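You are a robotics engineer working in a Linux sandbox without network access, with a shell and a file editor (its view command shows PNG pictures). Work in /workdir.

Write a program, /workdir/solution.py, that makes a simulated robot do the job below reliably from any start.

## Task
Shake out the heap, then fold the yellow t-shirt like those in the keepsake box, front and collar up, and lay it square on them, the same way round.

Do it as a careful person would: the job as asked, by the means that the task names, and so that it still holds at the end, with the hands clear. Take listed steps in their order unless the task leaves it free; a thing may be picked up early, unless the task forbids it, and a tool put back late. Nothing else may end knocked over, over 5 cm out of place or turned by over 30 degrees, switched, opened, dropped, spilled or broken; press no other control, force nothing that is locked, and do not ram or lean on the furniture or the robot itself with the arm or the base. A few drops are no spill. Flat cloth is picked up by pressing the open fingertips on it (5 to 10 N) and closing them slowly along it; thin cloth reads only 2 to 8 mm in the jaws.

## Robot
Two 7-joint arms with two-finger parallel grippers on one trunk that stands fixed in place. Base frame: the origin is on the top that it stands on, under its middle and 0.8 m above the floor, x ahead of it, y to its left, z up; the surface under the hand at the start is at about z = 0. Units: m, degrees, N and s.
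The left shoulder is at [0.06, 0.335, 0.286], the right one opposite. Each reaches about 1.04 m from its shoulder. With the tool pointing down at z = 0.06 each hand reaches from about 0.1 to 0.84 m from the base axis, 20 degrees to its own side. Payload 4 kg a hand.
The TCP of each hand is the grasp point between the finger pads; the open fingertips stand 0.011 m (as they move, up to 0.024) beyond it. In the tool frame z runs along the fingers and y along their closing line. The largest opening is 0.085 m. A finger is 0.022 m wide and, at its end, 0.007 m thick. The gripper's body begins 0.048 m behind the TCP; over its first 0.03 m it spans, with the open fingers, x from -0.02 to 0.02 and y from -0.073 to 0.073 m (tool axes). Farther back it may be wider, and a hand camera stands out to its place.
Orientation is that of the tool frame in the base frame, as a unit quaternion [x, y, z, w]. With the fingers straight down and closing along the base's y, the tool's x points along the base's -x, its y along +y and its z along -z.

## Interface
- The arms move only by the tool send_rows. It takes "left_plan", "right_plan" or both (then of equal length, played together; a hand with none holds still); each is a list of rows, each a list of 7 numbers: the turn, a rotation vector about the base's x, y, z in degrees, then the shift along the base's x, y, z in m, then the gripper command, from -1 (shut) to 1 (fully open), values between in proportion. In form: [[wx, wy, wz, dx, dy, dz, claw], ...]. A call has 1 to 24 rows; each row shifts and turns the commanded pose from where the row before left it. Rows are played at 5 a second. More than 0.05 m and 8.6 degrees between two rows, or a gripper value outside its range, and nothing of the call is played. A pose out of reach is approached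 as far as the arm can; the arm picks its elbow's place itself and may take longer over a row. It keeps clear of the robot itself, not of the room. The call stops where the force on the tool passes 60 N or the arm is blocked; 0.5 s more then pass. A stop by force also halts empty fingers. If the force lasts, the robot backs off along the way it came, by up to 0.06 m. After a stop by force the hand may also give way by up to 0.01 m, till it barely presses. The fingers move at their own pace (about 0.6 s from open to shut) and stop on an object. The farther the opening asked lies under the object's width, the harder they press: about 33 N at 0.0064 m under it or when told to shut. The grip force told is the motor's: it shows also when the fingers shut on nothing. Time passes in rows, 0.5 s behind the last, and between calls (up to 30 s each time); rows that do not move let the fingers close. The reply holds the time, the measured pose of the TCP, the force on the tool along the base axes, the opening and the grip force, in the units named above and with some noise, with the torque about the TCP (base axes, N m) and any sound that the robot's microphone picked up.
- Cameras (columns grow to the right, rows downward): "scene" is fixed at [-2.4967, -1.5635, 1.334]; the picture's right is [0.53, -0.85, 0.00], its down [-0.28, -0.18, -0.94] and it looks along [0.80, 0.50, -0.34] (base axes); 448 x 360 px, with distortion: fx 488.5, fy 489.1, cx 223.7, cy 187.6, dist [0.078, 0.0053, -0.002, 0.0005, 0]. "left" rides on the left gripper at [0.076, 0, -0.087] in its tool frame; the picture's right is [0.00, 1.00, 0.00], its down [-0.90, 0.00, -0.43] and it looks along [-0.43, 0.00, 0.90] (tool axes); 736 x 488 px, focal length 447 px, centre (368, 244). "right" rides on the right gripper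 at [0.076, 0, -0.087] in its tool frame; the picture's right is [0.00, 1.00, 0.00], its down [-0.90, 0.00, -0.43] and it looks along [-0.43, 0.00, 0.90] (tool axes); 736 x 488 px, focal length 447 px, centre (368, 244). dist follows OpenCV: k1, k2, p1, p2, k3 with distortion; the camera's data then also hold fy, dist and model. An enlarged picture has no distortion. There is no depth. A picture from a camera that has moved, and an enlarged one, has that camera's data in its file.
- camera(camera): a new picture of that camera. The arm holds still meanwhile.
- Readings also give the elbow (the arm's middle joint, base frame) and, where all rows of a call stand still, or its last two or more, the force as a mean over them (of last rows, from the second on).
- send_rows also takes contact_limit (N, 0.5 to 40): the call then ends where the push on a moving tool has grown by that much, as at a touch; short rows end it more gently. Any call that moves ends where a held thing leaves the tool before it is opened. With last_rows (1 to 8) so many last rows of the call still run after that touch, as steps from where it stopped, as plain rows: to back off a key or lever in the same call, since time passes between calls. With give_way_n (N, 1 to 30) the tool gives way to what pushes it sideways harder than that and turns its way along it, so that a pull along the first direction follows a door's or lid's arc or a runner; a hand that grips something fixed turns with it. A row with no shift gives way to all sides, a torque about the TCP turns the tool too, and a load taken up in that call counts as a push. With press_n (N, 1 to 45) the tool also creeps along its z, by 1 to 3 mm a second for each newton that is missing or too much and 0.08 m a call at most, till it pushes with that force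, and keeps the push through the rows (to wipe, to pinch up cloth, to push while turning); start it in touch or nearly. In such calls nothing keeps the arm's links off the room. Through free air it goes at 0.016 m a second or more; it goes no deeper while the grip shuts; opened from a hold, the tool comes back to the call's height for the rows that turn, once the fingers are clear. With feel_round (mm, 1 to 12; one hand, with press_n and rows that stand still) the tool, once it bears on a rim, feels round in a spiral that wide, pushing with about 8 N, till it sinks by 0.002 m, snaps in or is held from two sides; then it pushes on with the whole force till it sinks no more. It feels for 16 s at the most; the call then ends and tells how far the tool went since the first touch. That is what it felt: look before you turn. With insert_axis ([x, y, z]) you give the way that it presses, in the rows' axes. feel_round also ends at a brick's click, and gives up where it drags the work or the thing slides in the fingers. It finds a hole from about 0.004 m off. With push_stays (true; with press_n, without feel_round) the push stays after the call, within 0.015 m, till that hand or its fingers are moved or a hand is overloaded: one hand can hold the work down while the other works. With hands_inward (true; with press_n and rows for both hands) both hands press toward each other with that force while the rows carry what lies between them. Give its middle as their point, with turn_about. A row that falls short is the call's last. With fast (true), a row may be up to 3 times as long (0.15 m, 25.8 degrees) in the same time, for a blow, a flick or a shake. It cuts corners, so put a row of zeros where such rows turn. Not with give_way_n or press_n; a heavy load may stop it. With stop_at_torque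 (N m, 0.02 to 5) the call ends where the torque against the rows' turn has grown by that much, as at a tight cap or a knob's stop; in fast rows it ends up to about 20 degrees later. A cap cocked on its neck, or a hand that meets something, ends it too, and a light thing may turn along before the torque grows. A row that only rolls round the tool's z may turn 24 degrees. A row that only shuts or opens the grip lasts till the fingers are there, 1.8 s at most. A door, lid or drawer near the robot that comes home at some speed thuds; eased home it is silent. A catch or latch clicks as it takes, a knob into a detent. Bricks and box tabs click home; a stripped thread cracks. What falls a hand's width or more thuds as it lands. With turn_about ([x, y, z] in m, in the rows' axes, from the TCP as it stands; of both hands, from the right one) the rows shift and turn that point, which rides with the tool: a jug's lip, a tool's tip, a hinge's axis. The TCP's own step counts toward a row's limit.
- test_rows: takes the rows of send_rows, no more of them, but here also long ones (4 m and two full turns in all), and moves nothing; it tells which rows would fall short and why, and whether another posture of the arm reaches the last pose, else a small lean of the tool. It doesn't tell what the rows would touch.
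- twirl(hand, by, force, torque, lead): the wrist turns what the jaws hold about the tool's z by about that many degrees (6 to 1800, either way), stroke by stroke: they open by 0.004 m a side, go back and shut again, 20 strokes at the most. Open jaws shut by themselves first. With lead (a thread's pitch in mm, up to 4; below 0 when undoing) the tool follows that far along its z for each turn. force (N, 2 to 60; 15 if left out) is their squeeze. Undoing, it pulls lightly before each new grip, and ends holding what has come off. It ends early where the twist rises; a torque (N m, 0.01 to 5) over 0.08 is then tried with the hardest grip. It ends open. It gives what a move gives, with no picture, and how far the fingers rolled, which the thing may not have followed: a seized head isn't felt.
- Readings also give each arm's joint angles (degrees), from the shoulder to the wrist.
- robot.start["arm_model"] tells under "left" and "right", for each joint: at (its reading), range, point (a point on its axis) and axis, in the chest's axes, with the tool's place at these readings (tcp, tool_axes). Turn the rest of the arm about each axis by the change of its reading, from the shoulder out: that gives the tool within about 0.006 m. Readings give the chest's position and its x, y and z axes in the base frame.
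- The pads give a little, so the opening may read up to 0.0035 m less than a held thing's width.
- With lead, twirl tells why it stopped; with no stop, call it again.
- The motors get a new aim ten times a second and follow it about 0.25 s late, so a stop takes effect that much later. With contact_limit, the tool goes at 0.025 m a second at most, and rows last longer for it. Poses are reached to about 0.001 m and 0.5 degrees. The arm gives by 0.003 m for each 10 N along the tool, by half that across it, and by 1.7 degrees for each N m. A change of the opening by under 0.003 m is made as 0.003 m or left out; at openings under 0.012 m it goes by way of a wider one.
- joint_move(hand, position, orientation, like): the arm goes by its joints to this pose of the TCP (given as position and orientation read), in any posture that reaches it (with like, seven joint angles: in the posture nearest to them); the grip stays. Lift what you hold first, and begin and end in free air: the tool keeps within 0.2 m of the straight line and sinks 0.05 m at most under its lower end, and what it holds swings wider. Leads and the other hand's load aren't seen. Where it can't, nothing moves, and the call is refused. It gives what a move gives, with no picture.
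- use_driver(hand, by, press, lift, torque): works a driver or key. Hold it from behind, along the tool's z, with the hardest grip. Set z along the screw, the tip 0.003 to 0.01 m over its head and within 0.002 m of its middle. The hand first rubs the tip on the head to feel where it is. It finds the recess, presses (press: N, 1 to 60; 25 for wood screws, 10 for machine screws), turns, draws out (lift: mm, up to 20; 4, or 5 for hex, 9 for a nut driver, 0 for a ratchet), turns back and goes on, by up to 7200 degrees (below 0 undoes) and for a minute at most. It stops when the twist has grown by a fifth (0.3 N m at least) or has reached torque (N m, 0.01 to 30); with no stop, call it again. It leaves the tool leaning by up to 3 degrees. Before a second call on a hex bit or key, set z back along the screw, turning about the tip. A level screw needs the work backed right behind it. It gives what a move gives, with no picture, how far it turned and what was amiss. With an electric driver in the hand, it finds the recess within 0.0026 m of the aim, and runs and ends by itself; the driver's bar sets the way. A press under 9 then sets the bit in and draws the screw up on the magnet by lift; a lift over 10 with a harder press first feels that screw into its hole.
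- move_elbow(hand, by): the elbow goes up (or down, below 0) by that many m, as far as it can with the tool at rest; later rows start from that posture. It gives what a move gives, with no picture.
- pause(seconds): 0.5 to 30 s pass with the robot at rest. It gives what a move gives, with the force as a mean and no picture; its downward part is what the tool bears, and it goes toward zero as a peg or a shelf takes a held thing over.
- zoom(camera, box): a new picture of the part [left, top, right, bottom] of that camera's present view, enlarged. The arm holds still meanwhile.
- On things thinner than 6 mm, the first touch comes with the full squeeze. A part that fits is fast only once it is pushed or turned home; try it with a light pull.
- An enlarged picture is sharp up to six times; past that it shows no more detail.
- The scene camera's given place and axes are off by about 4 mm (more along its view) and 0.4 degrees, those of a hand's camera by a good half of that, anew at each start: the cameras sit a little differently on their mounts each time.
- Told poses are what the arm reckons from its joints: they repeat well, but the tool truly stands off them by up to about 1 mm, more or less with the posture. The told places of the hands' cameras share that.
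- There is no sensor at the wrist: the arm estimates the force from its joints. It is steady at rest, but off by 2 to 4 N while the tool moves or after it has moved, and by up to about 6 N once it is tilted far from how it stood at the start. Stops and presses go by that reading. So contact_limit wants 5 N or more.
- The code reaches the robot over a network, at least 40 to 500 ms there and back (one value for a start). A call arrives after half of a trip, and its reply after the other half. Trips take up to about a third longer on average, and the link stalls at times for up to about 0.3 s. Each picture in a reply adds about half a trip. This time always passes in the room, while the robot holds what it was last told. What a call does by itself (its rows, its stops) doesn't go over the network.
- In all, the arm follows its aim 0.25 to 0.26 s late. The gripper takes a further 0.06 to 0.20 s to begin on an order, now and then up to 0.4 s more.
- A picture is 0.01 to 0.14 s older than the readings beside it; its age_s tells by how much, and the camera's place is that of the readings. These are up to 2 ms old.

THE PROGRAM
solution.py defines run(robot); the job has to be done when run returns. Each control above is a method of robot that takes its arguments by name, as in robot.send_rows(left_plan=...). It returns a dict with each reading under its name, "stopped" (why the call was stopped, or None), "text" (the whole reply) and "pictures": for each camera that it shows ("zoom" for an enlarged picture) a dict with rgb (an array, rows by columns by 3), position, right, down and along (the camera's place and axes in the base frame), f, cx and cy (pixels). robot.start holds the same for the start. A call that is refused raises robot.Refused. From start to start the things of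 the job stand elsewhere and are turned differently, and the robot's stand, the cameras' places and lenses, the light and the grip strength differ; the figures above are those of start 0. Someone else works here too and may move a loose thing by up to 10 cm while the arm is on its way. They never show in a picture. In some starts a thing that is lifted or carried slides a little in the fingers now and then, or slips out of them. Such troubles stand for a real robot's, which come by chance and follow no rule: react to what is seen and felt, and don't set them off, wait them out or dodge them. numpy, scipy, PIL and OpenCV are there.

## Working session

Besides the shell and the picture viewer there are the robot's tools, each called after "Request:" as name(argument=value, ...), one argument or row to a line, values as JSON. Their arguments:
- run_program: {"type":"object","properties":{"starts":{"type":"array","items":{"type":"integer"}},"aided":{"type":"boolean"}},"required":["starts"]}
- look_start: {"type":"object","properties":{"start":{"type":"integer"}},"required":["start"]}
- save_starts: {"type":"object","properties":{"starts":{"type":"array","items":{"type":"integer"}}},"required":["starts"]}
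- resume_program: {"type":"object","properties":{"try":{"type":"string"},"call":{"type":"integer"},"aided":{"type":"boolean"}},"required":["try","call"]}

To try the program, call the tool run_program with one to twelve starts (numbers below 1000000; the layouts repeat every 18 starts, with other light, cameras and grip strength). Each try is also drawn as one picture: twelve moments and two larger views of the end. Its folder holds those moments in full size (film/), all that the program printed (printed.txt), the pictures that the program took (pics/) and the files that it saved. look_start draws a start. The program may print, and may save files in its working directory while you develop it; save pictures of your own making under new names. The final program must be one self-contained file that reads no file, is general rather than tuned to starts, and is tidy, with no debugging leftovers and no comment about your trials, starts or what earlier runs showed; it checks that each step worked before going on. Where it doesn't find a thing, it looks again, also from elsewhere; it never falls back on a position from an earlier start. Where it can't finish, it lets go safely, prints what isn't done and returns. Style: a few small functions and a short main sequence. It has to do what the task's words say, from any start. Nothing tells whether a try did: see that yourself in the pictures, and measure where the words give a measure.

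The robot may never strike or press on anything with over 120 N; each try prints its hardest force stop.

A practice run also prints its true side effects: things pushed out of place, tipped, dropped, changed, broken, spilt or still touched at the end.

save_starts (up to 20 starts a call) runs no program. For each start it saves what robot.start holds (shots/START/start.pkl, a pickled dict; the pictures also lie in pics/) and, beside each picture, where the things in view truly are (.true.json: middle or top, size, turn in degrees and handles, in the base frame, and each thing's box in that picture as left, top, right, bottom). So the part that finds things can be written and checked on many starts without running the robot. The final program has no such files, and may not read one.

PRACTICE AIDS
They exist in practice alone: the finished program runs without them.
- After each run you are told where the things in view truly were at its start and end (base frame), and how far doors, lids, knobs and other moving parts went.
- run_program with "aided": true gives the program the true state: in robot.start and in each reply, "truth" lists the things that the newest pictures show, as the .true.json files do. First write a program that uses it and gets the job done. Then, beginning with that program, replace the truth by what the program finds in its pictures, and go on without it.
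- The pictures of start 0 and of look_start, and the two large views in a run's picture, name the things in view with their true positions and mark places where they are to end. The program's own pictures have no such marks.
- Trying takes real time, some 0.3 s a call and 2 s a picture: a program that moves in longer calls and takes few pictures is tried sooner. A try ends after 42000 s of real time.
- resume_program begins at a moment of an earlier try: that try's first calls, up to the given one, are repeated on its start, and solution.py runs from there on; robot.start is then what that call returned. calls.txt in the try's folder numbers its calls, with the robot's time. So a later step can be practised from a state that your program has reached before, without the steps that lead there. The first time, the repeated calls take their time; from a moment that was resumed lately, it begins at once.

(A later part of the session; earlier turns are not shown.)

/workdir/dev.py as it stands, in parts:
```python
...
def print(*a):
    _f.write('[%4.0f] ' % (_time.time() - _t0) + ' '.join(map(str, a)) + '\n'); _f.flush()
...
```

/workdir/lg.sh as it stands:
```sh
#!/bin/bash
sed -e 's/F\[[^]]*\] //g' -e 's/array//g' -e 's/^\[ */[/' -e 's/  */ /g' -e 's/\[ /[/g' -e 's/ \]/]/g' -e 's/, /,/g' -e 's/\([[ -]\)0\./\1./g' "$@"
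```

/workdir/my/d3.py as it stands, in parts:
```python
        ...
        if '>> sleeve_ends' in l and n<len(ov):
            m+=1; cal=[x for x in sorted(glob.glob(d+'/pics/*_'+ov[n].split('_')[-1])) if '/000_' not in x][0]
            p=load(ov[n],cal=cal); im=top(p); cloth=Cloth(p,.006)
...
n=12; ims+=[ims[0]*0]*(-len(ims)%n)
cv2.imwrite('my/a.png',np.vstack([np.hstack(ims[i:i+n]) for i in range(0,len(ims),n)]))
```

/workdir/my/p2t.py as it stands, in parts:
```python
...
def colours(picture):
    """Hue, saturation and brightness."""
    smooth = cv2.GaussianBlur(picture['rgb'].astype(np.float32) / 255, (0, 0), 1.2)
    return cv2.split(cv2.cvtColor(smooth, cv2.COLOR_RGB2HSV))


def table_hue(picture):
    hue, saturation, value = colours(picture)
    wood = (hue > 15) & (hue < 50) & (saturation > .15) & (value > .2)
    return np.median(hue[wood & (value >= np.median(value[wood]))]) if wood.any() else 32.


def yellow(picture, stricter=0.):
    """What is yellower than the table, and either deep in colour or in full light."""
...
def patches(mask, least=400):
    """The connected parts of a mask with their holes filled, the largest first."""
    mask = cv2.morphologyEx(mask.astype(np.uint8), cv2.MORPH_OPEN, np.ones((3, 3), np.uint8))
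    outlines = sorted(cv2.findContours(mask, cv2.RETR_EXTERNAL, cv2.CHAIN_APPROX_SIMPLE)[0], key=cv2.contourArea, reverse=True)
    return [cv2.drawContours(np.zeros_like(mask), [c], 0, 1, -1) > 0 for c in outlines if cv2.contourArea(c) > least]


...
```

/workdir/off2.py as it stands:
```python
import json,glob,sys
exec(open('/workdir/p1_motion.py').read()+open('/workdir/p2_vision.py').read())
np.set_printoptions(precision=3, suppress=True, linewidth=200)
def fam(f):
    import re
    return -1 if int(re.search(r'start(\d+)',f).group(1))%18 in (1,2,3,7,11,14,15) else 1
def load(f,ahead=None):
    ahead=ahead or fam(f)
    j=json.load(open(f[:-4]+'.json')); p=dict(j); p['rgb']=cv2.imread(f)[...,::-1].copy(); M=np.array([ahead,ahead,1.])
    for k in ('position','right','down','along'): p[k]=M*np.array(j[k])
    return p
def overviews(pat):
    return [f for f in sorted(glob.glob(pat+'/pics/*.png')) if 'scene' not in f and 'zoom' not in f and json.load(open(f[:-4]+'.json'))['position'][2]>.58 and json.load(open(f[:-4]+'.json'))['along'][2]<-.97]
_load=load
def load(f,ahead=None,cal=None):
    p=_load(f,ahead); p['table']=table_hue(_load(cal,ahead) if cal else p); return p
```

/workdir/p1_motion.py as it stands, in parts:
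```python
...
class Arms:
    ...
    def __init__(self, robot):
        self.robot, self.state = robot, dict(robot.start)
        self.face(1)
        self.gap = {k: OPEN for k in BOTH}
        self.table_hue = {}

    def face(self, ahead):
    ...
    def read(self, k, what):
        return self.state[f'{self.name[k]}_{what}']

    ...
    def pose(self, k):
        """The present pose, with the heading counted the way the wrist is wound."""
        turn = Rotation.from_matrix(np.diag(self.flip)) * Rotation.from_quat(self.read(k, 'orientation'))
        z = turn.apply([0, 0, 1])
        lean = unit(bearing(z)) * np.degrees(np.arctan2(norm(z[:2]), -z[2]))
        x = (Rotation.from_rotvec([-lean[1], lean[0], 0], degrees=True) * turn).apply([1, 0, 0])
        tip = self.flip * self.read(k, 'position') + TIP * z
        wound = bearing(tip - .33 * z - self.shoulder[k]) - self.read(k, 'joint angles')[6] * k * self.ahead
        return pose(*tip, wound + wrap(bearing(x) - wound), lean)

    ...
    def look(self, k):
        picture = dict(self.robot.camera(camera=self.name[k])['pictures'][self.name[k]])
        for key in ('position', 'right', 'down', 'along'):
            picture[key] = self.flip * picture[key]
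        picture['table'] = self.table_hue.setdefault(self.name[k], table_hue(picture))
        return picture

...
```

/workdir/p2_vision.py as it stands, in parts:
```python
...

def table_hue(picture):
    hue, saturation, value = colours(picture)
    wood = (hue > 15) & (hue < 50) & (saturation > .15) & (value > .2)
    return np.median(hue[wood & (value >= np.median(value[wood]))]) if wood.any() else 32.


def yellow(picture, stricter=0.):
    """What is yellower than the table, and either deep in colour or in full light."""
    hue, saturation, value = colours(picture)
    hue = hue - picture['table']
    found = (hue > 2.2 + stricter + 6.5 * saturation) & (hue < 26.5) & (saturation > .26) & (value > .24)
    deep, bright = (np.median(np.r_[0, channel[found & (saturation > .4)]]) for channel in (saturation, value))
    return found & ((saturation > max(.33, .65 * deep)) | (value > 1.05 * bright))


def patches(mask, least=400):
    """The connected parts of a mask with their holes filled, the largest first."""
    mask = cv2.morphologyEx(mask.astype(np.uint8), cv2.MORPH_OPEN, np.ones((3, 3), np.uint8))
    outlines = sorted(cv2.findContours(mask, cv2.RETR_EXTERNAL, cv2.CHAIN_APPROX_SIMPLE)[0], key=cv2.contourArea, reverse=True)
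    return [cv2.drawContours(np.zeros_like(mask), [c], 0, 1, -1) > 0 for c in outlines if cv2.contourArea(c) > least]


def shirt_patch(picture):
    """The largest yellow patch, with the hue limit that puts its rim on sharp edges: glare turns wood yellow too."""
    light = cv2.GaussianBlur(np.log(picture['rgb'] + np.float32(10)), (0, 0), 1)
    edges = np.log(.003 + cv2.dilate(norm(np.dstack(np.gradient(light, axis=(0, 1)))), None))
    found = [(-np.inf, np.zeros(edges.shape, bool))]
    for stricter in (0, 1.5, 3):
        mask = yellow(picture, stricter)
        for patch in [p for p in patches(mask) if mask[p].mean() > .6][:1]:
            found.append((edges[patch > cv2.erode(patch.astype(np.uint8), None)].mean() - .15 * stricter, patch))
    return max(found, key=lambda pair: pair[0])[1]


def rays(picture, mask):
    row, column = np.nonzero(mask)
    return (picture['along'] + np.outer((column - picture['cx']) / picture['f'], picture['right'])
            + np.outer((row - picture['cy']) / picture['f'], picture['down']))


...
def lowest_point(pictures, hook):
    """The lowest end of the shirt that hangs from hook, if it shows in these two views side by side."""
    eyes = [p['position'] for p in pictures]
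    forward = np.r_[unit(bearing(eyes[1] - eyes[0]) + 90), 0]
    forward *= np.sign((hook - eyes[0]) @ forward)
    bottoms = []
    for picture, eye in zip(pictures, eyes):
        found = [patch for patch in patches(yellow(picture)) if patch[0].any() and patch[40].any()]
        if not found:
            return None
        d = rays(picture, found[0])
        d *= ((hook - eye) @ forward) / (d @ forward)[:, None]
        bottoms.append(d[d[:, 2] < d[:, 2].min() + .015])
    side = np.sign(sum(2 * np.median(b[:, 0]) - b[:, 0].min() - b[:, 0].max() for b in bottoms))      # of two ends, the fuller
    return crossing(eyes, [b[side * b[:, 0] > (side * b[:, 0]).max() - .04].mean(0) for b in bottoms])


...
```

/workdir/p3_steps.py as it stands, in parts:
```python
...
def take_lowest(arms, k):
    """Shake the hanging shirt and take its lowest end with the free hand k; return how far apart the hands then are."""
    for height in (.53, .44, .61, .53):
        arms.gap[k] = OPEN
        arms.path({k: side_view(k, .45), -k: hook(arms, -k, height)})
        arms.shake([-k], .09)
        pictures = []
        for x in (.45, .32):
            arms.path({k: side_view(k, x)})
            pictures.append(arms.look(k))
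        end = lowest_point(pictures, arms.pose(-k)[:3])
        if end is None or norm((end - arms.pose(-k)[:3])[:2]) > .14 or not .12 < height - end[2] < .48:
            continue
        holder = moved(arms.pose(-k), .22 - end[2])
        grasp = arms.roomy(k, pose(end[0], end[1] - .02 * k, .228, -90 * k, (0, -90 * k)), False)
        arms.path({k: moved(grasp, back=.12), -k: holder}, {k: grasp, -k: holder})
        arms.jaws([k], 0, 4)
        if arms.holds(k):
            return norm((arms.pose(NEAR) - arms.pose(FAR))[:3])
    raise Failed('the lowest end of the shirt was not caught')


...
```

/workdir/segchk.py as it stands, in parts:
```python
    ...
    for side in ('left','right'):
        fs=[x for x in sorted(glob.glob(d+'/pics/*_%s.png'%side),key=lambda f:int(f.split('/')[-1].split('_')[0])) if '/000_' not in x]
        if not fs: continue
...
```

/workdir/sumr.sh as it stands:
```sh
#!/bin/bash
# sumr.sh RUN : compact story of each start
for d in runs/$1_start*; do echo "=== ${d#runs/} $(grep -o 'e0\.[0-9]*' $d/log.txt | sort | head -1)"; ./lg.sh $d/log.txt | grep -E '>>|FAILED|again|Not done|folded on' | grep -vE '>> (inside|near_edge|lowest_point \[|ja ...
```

View /workdir/runs/033_start218/film.png

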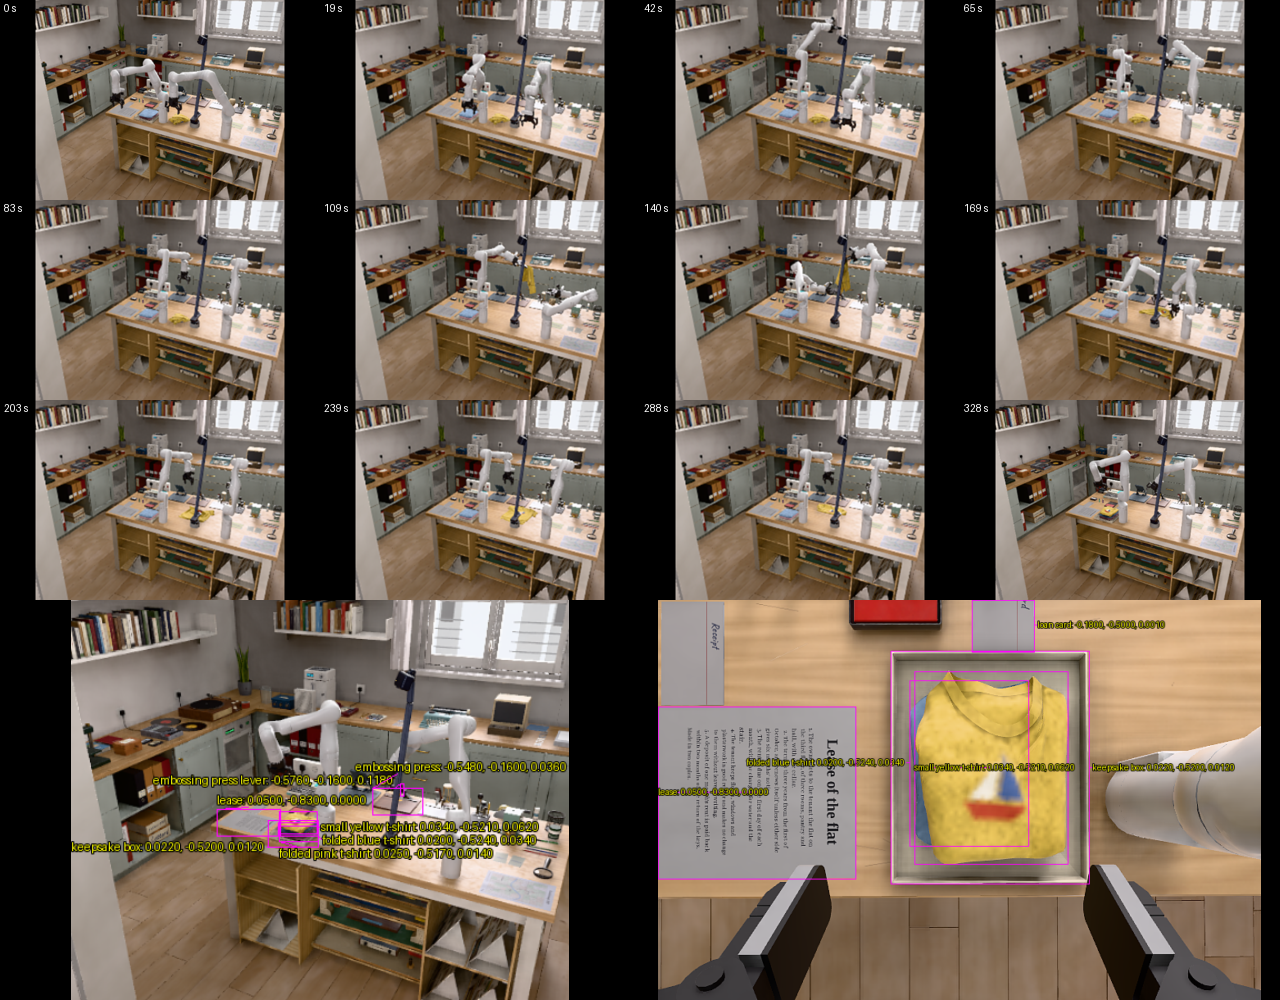

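```bash
cd /workdir && python3 - <<'E'
import glob,cv2,numpy as np
fs=sorted(glob.glob('runs/033_start216/top*.png'))
r=[]
for f in fs:
    i=cv2.resize(cv2.imread(f),(180,180),interpolation=cv2.INTER_AREA); cv2.putText(i,f[-7:-4],(2,11),0,.38,(0,0,255)); r.append(i)
top=np.hstack(r[1:8])
import json
s=[]
for f in sorted(glob.glob('runs/033_start216/pics/*.png'),key=lambda f:int(f.split('/')[-1].split('_')[0])):
    if '/000' in f: continue
    j=json.load(open(f[:-4]+'.json'))
    if j['along'][2]>-.8:
        i=cv2.resize(cv2.imread(f),(157,104),interpolation=cv2.INTER_AREA); cv2.putText(i,f.split('/')[-1][:-4],(2,11),0,.38,(0,0,255)); s.append(i)
s=s[::2][:24]; s+=[s[0]*0]*(-len(s)%8)
rows=[np.hstack(s[i:i+8]) for i in range(0,len(s),8)]
W=max(top.shape[1],rows[0].shape[1])
cv2.imwrite('my/a.png',np.vstack([np.pad(x,((0,0),(0,W-x.shape[1]),(0,0))) for x in [top]+rows]))
E
./sumr.sh 033 | grep -v === | sed -E 's/ hem .*//' | cut -c1-200
```

```text
[.0084] [.0029] span .204 [.0025] span .282 [.0] [.0015] span .326 [.0025] span .394 [.0068,.0051]
[.0097] [.0029] span .239 [.0024] span .372 [.0033,.0044]
[.0085] [.0031] span .267 [.0027] span .374 [.0037,.0041]
[.0084] [.0055] span .249 [.0024] span .378 [.0048,.0029]
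[.0095] [.0045] span .256 [.0031] span .382 [.0036,.0025]
[.0092] [.0023] span .266 [.0039] span .377 [.0053,.0032]
[.0099] [.0039] span .267 [.0027] span .368 [.0036,.0036]
[.0104] [.0044] span .250 [.0029] span .375 [.0036,.0039]
[.0084] [.0048] span .242 [.0028] span .375 [.004,.0048]
[.0106] [.0042] span .237 [.0023] span .372 [.0034,.003]
[.0089] [.0032] span .242 [.0029] span .370 [.0043,.0048]
[.0076] [.0036] span .276 [.0036] span .363 [.0044,.0048]
```

View /workdir/my/a.png

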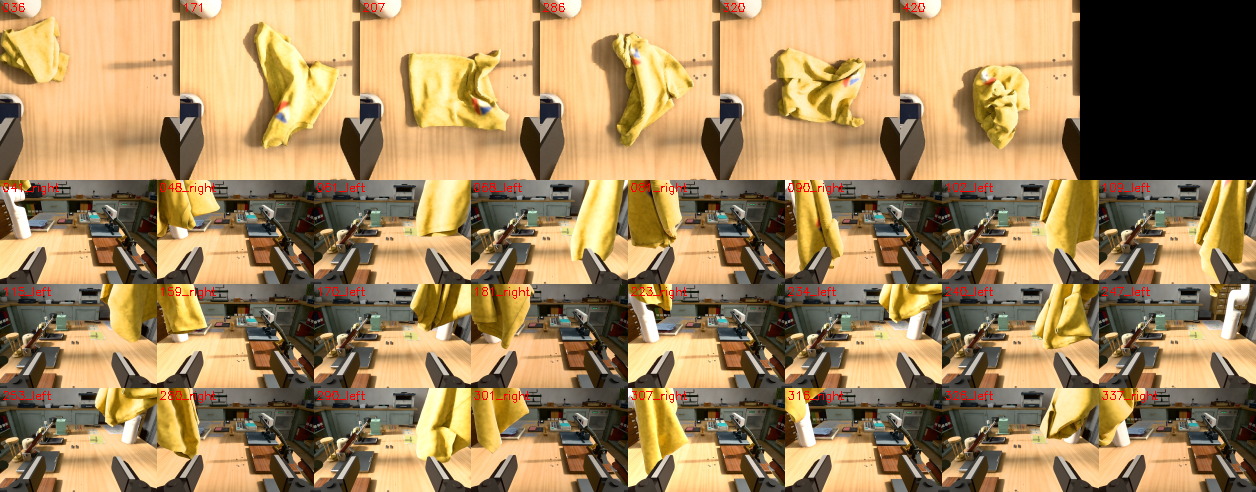

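```bash
cd /workdir && ls runs/033_start216/film | tr '\n' ' '; python3 - <<'E'
import glob,cv2,numpy as np,json
s=[]
for n in (41,43,48,50,61,63,68,70,81,83,90,92,102,104,234,236,240,242,247,249,253,255,316,318,328,330):
    f=glob.glob('runs/033_start216/pics/%03d_*.png'%n)
    if not f: continue
    i=cv2.resize(cv2.imread(f[0])[:330],(220,99),interpolation=cv2.INTER_AREA); cv2.putText(i,f[0].split('/')[-1][:-4],(2,11),0,.38,(0,0,255)); s.append(i)
s+=[s[0]*0]*(-len(s)%6)
rows=[np.hstack(s[i:i+6]) for i in range(0,len(s),6)]
fl=[]
for f in sorted(glob.glob('runs/033_start216/film/*'))[1:]:
    i=cv2.imread(f); h,w=i.shape[:2]; i=cv2.resize(i[int(h*.15):int(h*.7),int(w*.3):int(w*.8)],(220,194)); cv2.putText(i,f.split('_')[-1],(2,11),0,.38,(0,0,255)); fl.append(i)
fl+=[fl[0]*0]*(-len(fl)%6)
cv2.imwrite('my/a.png',np.vstack(rows+[np.hstack(fl[i:i+6]) for i in range(0,len(fl),6)]))
E
grep -E "lowest_point|take_lowest [0-9]" runs/033_start216/log.txt | sed -E 's/\[ *[0-9]+\] >> //; s/lowest_point //; s/take_lowest (0\....).*/S\1/' | tr '\n' ' '; echo; for s in 217 221 228; do grep -E "lowest_point|inside" runs/033_start$s/log.txt | head -3| sed -E 's/\[ *[0-9]+\] >> //' | tr '\n' ' '; echo; done; grep -E "inside" runs/033_start216/log.txt | head -1
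```

```text
00_0s.png 01_26s.png 02_59s.png 03_82s.png 04_109s.png 05_138s.png 06_197s.png 07_248s.png 08_310s.png 09_388s.png 10_537s.png 11_596s.png [0.148 0.311 0.308] [ 0.335 -0.054  0.235] S0.204 [0.35  0.189 0.256] [0.32  0.156 0.165] S0.282 [ 0.264 -0.112  0.158] [ 0.272 -0.087  0.117] S0.326 [0.333 0.199 0.181] [ 0.276  0.059 -0.044] [0.305 0.111 0.21 ] S0.394 [0.258 0.001 0.209] S0.316 [0.283 0.088 0.272] S0.252 [ 0.331 -0.057  0.19 ] S0.336 [0.301 0.011 0.297] S0.224 None [0.349 0.209 0.257] None None [ 0.325 -0.056  0.166] S0.360 [0.313 0.124 0.167] S0.359 [ 0.306 -0.157  0.223] [ 0.315 -0.055  0.057] [ 0.297 -0.061  0.274] S0.332 [0.359 0.081 0.228] S0.299 [ 0.298 -0.162  0.236] [ 0.293 -0.136  0.17 ] [ 0.269 -0.043  0.298] S0.307 [0.335 0.08  0.236] S0.287 
inside [0.038 0.171] lowest_point [ 0.328 -0.057  0.289] lowest_point [0.283 0.081 0.15 ] 
inside [0.154 0.186] lowest_point [ 0.327 -0.065  0.279] lowest_point [0.298 0.109 0.145] 
inside [0.156 0.175] lowest_point [ 0.306 -0.073  0.288] lowest_point [0.298 0.082 0.147] 
[  40] >> inside [0.118 0.182]
```

View /workdir/my/a.png

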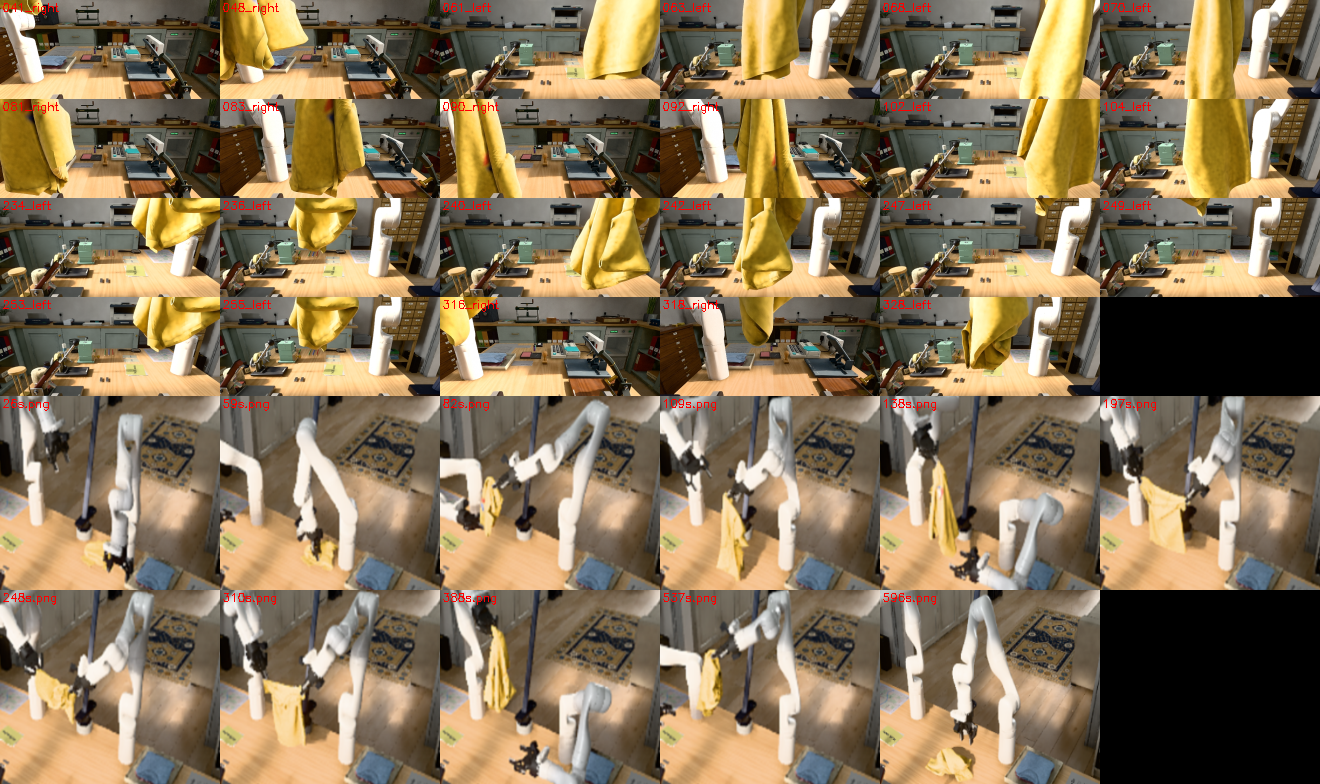

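```bash
cd /workdir && cat > sidechk.py <<'E'
exec(open('off2.py').read())
d='runs/033_start216'; s=[]
for n in map(int,sys.argv[1:]):
    f=glob.glob(d+'/pics/%03d_*.png'%n)[0]; cal=[x for x in sorted(glob.glob(d+'/pics/*_'+f.split('_')[-1])) if '/000_' not in x][0]
    p=load(f,cal=cal); im=p['rgb'][...,::-1].copy(); y=yellow(p)
    for m in patches(y): cv2.drawContours(im,cv2.findContours(m.astype(np.uint8),0,2)[0],-1,(255,0,0),2)
    h,sa,v=colours(p); c=cv2.applyColorMap(np.clip((h-25)*6,0,255).astype(np.uint8),cv2.COLORMAP_JET); e=cv2.applyColorMap((sa*255).astype(np.uint8),cv2.COLORMAP_JET)
    i=cv2.resize(np.vstack([im[:380],c[:380],e[:380]]),None,fx=.3,fy=.3,interpolation=cv2.INTER_AREA); cv2.putText(i,'%d t%.0f'%(n,p['table']),(2,11),0,.38,(0,0,255)); s.append(i)
s+=[s[0]*0]*(-len(s)%6)
cv2.imwrite('my/a.png',np.vstack([np.hstack(s[i:i+6]) for i in range(0,len(s),6)]))
E
python3 sidechk.py 61 63 102 104 234 236 240 242 253 255 81 83
```

```text
(no output)
```

View /workdir/my/a.png

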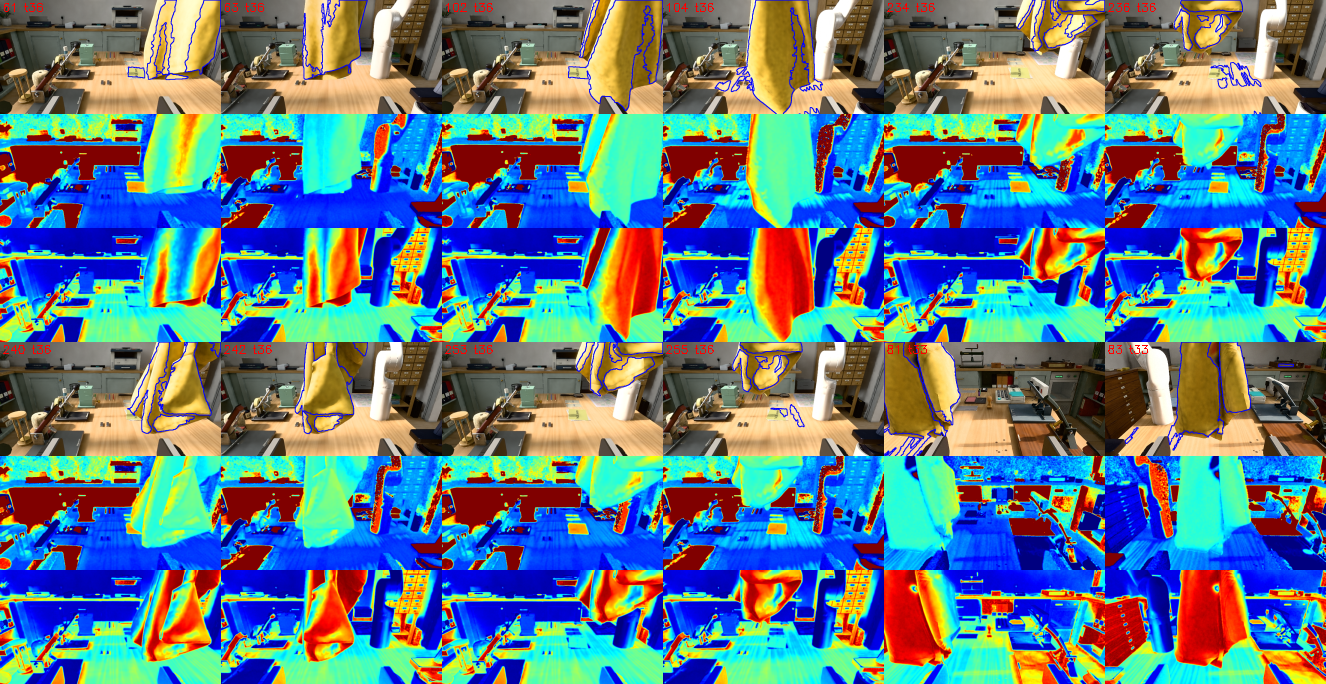

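```bash
cd /workdir && cat > huestat.py <<'E'
exec(open('off2.py').read())
def th(p):
    h,s,v=colours(p); w=(h>15)&(h<50)&(s>.15)&(v>.2)&(v<.96)
    return np.median(h[w]) if w.any() else np.nan
for d in sorted(glob.glob('runs/029*')+glob.glob('runs/03[23]*')):
    o=d[5:].replace('start','')
    for side in ('left','right'):
        fs=[x for x in sorted(glob.glob(d+'/pics/*_%s.png'%side),key=lambda f:int(f.split('/')[-1].split('_')[0])) if '/000_' not in x]
        p0=_load(fs[0]); T=[];C=[]
        for f in fs[:16]:
            p=_load(f)
            if p['along'][2]<-.8: continue
            h,s,v=colours(p); t=th(p0)
            c=(h>t+6)&(h<t+22)&(s>.62)&(v>.3)&(v<.96); c[300:]=0
            w=(h>15)&(h<50)&(s>.25)&(s<.55)&(v>.3)&(v<.96); w[:250]=0
            if c.sum()>3000: C.append(np.median(h[c])); T.append(np.median(h[w]))
        o+=' | %4.1f %4.1f T%4.1f-%4.1f C%4.1f-%4.1f'%(table_hue(p0),th(p0),min(T,default=0),max(T,default=0),min(C,default=0),max(C,default=0))
    print(o)
E
python3 huestat.py
```

```text
029_110 | 31.0 30.7 T31.3-31.3 C42.3-43.3 | 33.0 32.8 T33.0-33.1 C43.6-44.2
029_112 | 29.2 28.1 T29.6-29.6 C42.9-43.2 | 29.8 28.0 T29.9-29.9 C43.5-44.1
029_114 | 33.2 32.9 T33.3-33.3 C45.7-46.1 | 33.4 33.2 T33.5-33.5 C45.9-46.2
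029_115 | 30.4 29.1 T30.8-30.8 C44.0-44.7 | 33.2 32.6 T32.9-33.0 C45.9-46.6
029_116 | 32.0 30.8 T32.3-32.4 C45.0-45.1 | 31.5 30.5 T31.9-31.9 C44.8-45.0
029_117 | 31.9 31.7 T32.2-32.3 C44.8-45.0 | 32.9 32.4 T33.0-33.1 C46.0-46.2
029_118 | 33.5 33.5 T33.8-33.9 C44.3-45.2 | 36.0 36.2 T35.6-35.6 C44.3-47.3
029_119 | 31.8 32.9 T33.0-33.5 C45.3-45.8 | 32.4 32.3 T29.7-30.0 C42.2-43.4
029_122 | 30.7 30.8 T31.7-31.7 C43.6-43.8 | 29.8 29.7 T31.4-31.5 C41.8-42.5
029_123 | 31.3 30.2 T31.5-31.7 C44.7-45.6 | 30.8 30.4 T30.8-31.0 C44.3-44.7
032_200 | 31.3 31.9 T30.8-31.4 C42.4-45.3 | 34.3 31.8 T31.0-32.3 C40.3-43.3
032_201 | 33.2 32.9 T32.6-32.6 C42.1-45.8 | 34.2 34.0 T33.4-33.5 C45.4-45.7
032_202 | 37.9 37.3 T37.9-38.0 C49.2-50.7 | 34.9 34.5 T35.0-35.0 C46.8-49.0
032_203 | 32.4 31.6 T32.3-32.4 C46.3-46.6 | 31.6 30.9 T32.2-32.2 C43.5-46.0
032_204 | 31.1 30.7 T30.3-30.9 C41.8-43.7 | 31.7 31.5 T30.8-31.2 C40.8-45.0
032_205 | 31.9 32.2 T31.9-32.0 C42.0-43.4 | 31.5 31.7 T31.6-31.7 C41.5-43.8
032_207 | 31.6 31.5 T31.6-31.8 C43.0-44.0 | 34.6 34.4 T34.6-34.7 C45.4-47.2
032_208 | 34.8 37.1 T35.7-35.8 C46.4-48.7 | 34.6 37.3 T34.4-34.8 C45.0-47.3
032_209 | 37.9 38.2 T38.7-38.8 C47.2-50.0 | 33.5 33.4 T33.4-33.6 C43.6-43.9
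032_213 | 31.1 31.6 T31.2-31.8 C41.5-44.6 | 34.8 34.5 T34.0-34.7 C44.7-45.4
033_216 | 35.6 35.1 T32.4-33.1 C42.8-44.7 | 33.0 32.9 T30.7-31.4 C42.0-43.2
033_217 | 31.9 31.5 T32.2-32.2 C45.3-45.4 | 32.3 32.1 T32.5-32.6 C44.2-44.2
033_218 | 31.5 30.2 T31.6-31.7 C44.5-45.0 | 32.2 32.0 T32.4-32.5 C43.8-44.1
033_221 | 32.8 32.6 T32.7-32.7 C43.9-44.2 | 30.2 30.4 T31.0-31.1 C41.4-42.3
033_222 | 32.6 32.3 T33.0-33.0 C45.3-45.6 | 32.9 32.7 T33.3-33.4 C46.2-46.2
033_223 | 33.1 33.4 T34.1-34.1 C44.7-44.8 | 32.8 32.7 T32.8-32.8 C44.3-44.3
033_224 | 30.3 30.0 T30.5-30.6 C43.1-43.3 | 31.6 31.2 T32.1-32.1 C45.1-45.4
033_227 | 33.2 32.4 T32.8-32.9 C46.7-46.9 | 35.3 35.0 T35.3-35.4 C47.0-47.5
033_228 | 31.3 30.8 T31.8-31.9 C45.1-45.4 | 32.6 32.1 T32.9-33.1 C46.9-47.3
033_230 | 37.1 35.3 T35.2-36.1 C47.1-47.5 | 32.8 32.5 T32.8-32.9 C44.7-45.1
033_231 | 31.3 30.6 T31.8-31.8 C45.9-46.0 | 32.3 32.1 T32.6-32.6 C44.6-44.8
033_233 | 29.8 29.1 T30.0-30.0 C42.2-42.3 | 33.5 32.7 T33.7-33.7 C47.4-47.6
```

```bash
cd /workdir && cp p1_motion.py my/p1_033.py && cp p2_vision.py my/p2_033.py && cp p3_steps.py my/p3_033.py && python3 - <<'E'
s=open('p2_vision.py').read()
a=s.index('def table_hue'); b=s.index('def patches')
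s=s[:a]+'''def table_hue(picture):
    """The hue of the wooden top, which is paler than the shirt; glare is left out."""
    hue, saturation, value = colours(picture)
    wood = (hue > 15) & (hue < 45) & (saturation > .22) & (saturation < .55) & (value > .3) & (value < .96)
    return np.median(hue[wood]) if wood.any() else 32.


def yellow(picture, stricter=0.):
    """What is yellower than the table, and either deep in colour or in full light."""
    hue, saturation, value = colours(picture)
    hue = hue - picture['table']
    found = (hue > 2.2 + stricter + 6.5 * saturation) & (hue < np.where(value > .95, 30, 19)) & (saturation > .26) & (value > .24)
    deep, bright = (np.median(np.r_[0, channel[found & (saturation > .4)]]) for channel in (saturation, value))
    return found & ((saturation > max(.33, .65 * deep)) | (value > min(.95, 1.05 * bright)))


'''+s[b:]
s=s.replace("for stricter in (0, 1.5, 3):","for stricter in (-1.5, 0, 1.5, 3, 4.5):").replace("- .15 * stricter, patch","- .1 * abs(stricter), patch")
s=s.replace('''        found = [patch for patch in patches(yellow(picture)) if patch[0].any() and patch[40].any()]
        if not found:
            return None
        d = rays(picture, found[0])''','''        patch = shirt_patch(picture)
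        if not (patch[:30].any() and patch[40:].any()):
            return None
        d = rays(picture, patch)''')
open('p2_vision.py','w').write(s)
s=open('p1_motion.py').read()
s=s.replace("        self.table_hue = {}\n","").replace("self.table_hue.setdefault(self.name[k], table_hue(picture))","table_hue(picture)")
open('p1_motion.py','w').write(s)
E
cat > segchk.py <<'E'
import json,glob,sys,pickle
exec(open('off2.py').read())
O={}; exec(open('my/p1_033.py').read()+open('my/p2_033.py').read(),O)
out=[];n=0; mode=sys.argv[1]
for d in [x for a in sys.argv[2:] for x in sorted(glob.glob('runs/'+a))]:
    for side in ('left','right'):
        fs=[x for x in sorted(glob.glob(d+'/pics/*_%s.png'%side),key=lambda f:int(f.split('/')[-1].split('_')[0])) if '/000_' not in x]
        if not fs: continue
        t=O['table_hue'](_load(fs[0]))
        for f in fs[1:]:
            j=json.load(open(f[:-4]+'.json'))
            if (j['along'][2]>-.8)!=(mode=='side') or j['position'][2]<.2: continue
            p=load(f); q=dict(p,table=t); b=shirt_patch(p)
            a=O['shirt_patch'](q) if mode=='top' else ([m for m in O['patches'](O['yellow'](q)) if m[0].any() and m[40].any()]+[b&False])[0]
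            if max(a.sum(),b.sum())<(12000 if mode=='top' else 2500): continue
            n+=1; diff=(a^b).sum()/max(a.sum(),b.sum())
            if diff>.04:
                im=p['rgb'][...,::-1].copy()
                for m,c in ((a,(255,0,0)),(b,(0,0,255))): cv2.drawContours(im,cv2.findContours(m.astype(np.uint8),0,2)[0],-1,c,2)
                im=cv2.resize(im,None,fx=.3,fy=.3,interpolation=cv2.INTER_AREA); cv2.putText(im,f[5:-4].replace('start','').replace('/pics',''),(2,12),0,.4,(0,255,255)); out.append((diff,im))
print(n,len(out))
ims=[i for d,i in sorted(out,key=lambda x:-x[0])][:30]; ims+=[ims[0]*0]*(-len(ims)%6)
cv2.imwrite('my/%s.png'%mode,np.vstack([np.hstack(ims[i:i+6]) for i in range(0,len(ims),6)]))
E
(python3 segchk.py side '029*' '03[23]*' & python3 segchk.py top '02[679]*' '03[23]*'; wait)
```

```text
327 113
395 16
```

View /workdir/my/side.png

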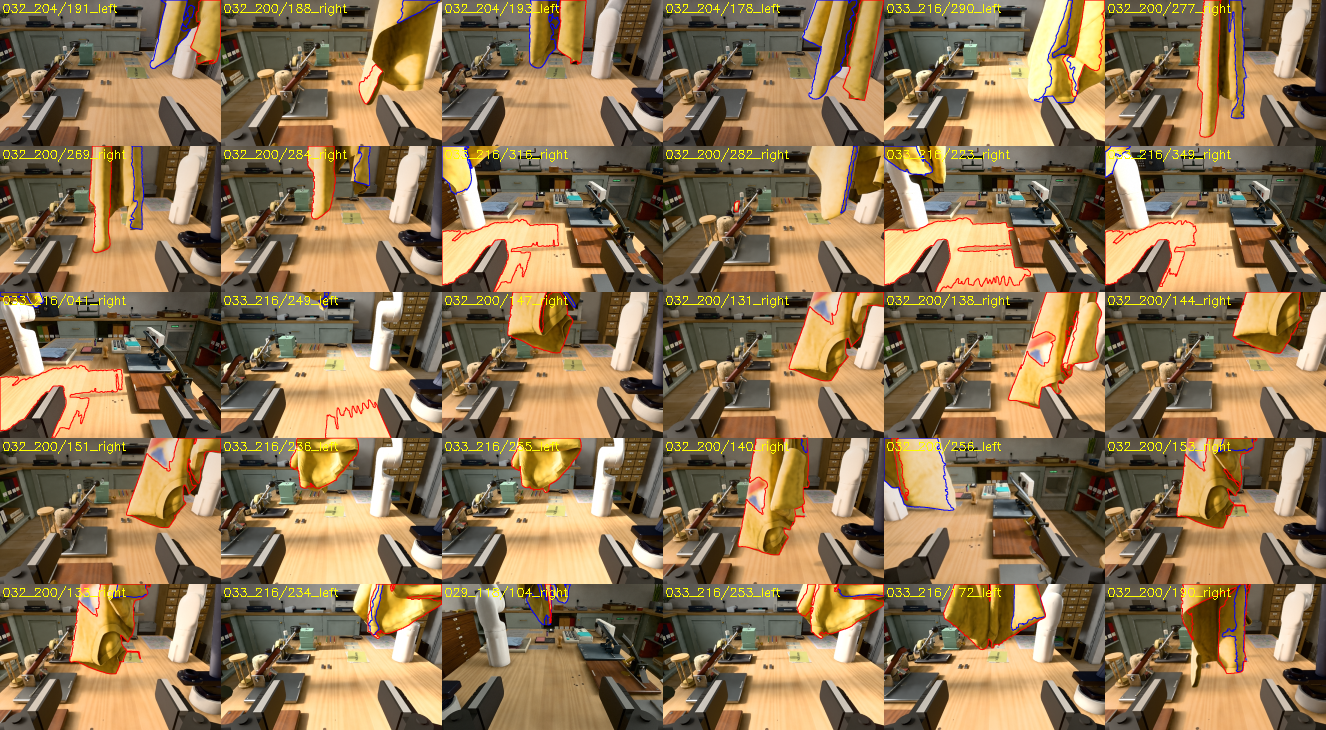

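View /workdir/my/top.png

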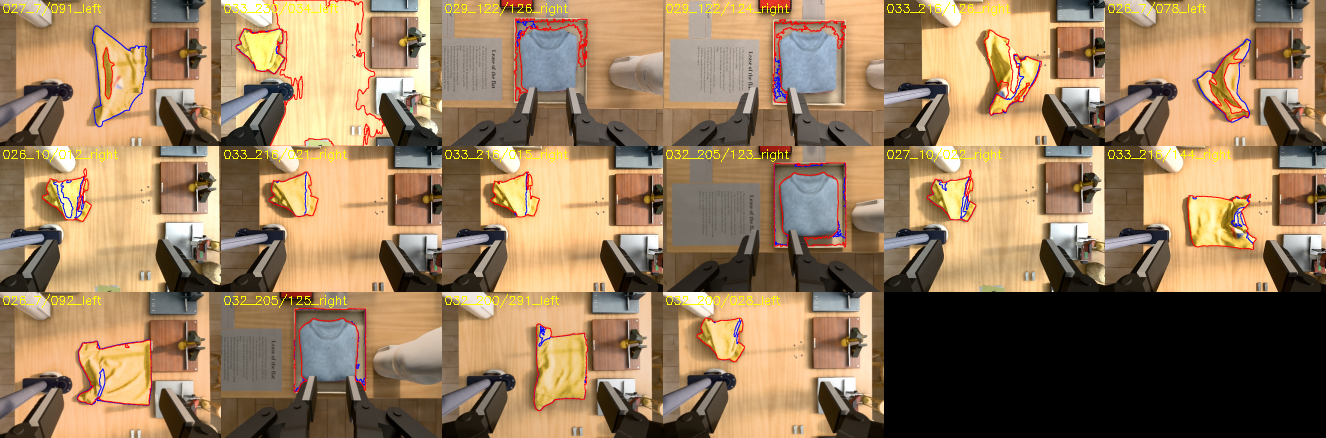

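```bash
cd /workdir && cat > scat.py <<'E'
exec(open('off2.py').read())
F=['027_start7/pics/091_left','033_start230/pics/034_left','032_start200/pics/076_left','033_start216/pics/128_right','033_start216/pics/290_left','033_start216/pics/316_right','032_start204/pics/138_left','032_start200/pics/190_right']
rows=[]
for f in F:
    p=load('runs/'+f+'.png'); s=cv2.GaussianBlur(p['rgb'].astype(np.float32),(0,0),1.2); h,sa,v=colours(p)
    R,G,B=s.reshape(-1,3).T; m=((h>15)&(h<65)&(sa>.1)).ravel()
    def H(x,y,rx,ry):
        a=np.histogram2d(y[m],x[m],160,[ry,rx])[0][::-1]; return cv2.applyColorMap((np.log1p(a)/7*255).clip(0,255).astype(np.uint8),cv2.COLORMAP_INFERNO)
    im=cv2.resize(p['rgb'][...,::-1],(200,160),interpolation=cv2.INTER_AREA); cv2.putText(im,'%.1f'%p['table'],(2,12),0,.4,(255,0,0))
    rows.append(np.hstack([im,H(G,B,(0,256),(0,256)),H(G,h.ravel(),(0,256),(20,60)),H(sa.ravel(),h.ravel(),(0,1),(20,60))]))
cv2.imwrite('my/a.png',np.hstack([np.vstack(rows[:4]),np.vstack(rows[4:])]))
E
python3 scat.py
```

```text
Traceback (most recent call last):
  File "/workdir/scat.py", line 5, in <module>
    p=load('runs/'+f+'.png'); s=cv2.GaussianBlur(p['rgb'].astype(np.float32),(0,0),1.2); h,sa,v=colours(p)
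  File "<string>", line 16, in load
  File "<string>", line 9, in load
FileNotFoundError: [Errno 2] No such file or directory: 'runs/033_start216/pics/128_right.json'
```

View /workdir/my/a.png

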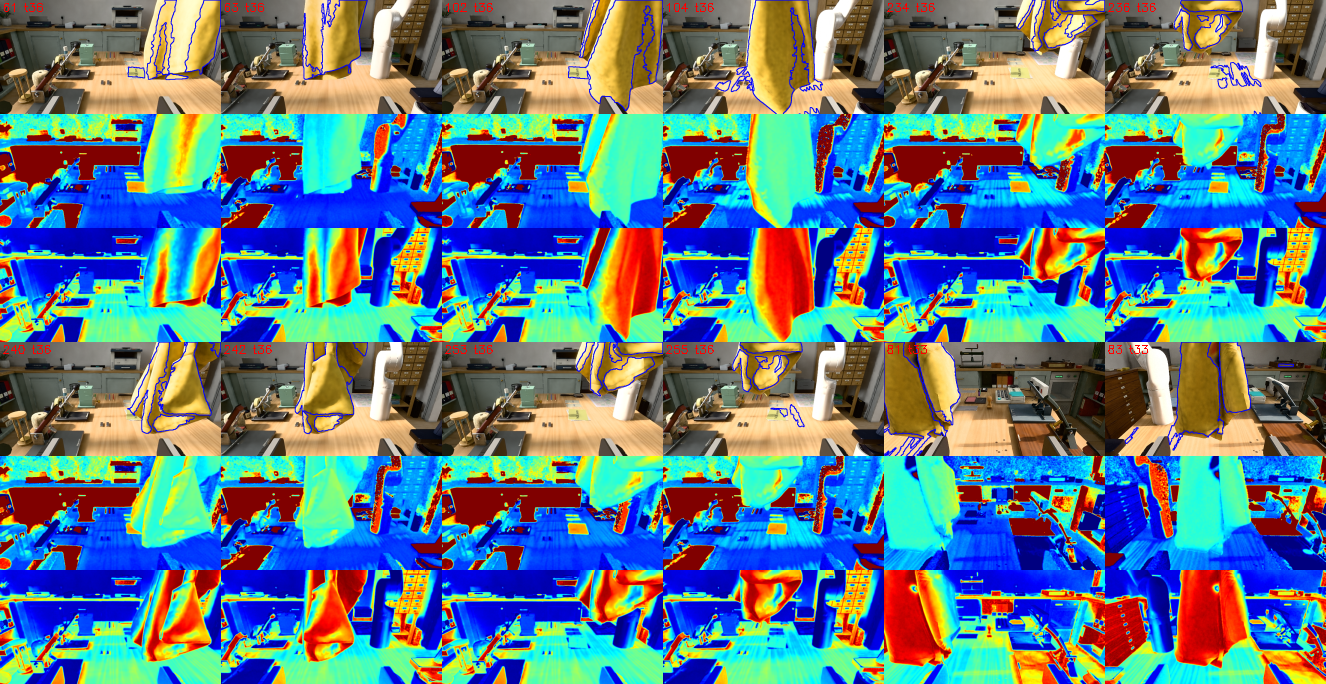

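```bash
cd /workdir && n=$(ls runs/033_start216/pics/12[4-9]_right.png | head -1 | sed 's/.*pics\///; s/.png//'); sed -i "s#128_right#$n#" scat.py && python3 scat.py && echo ok
```

```text
ok
```

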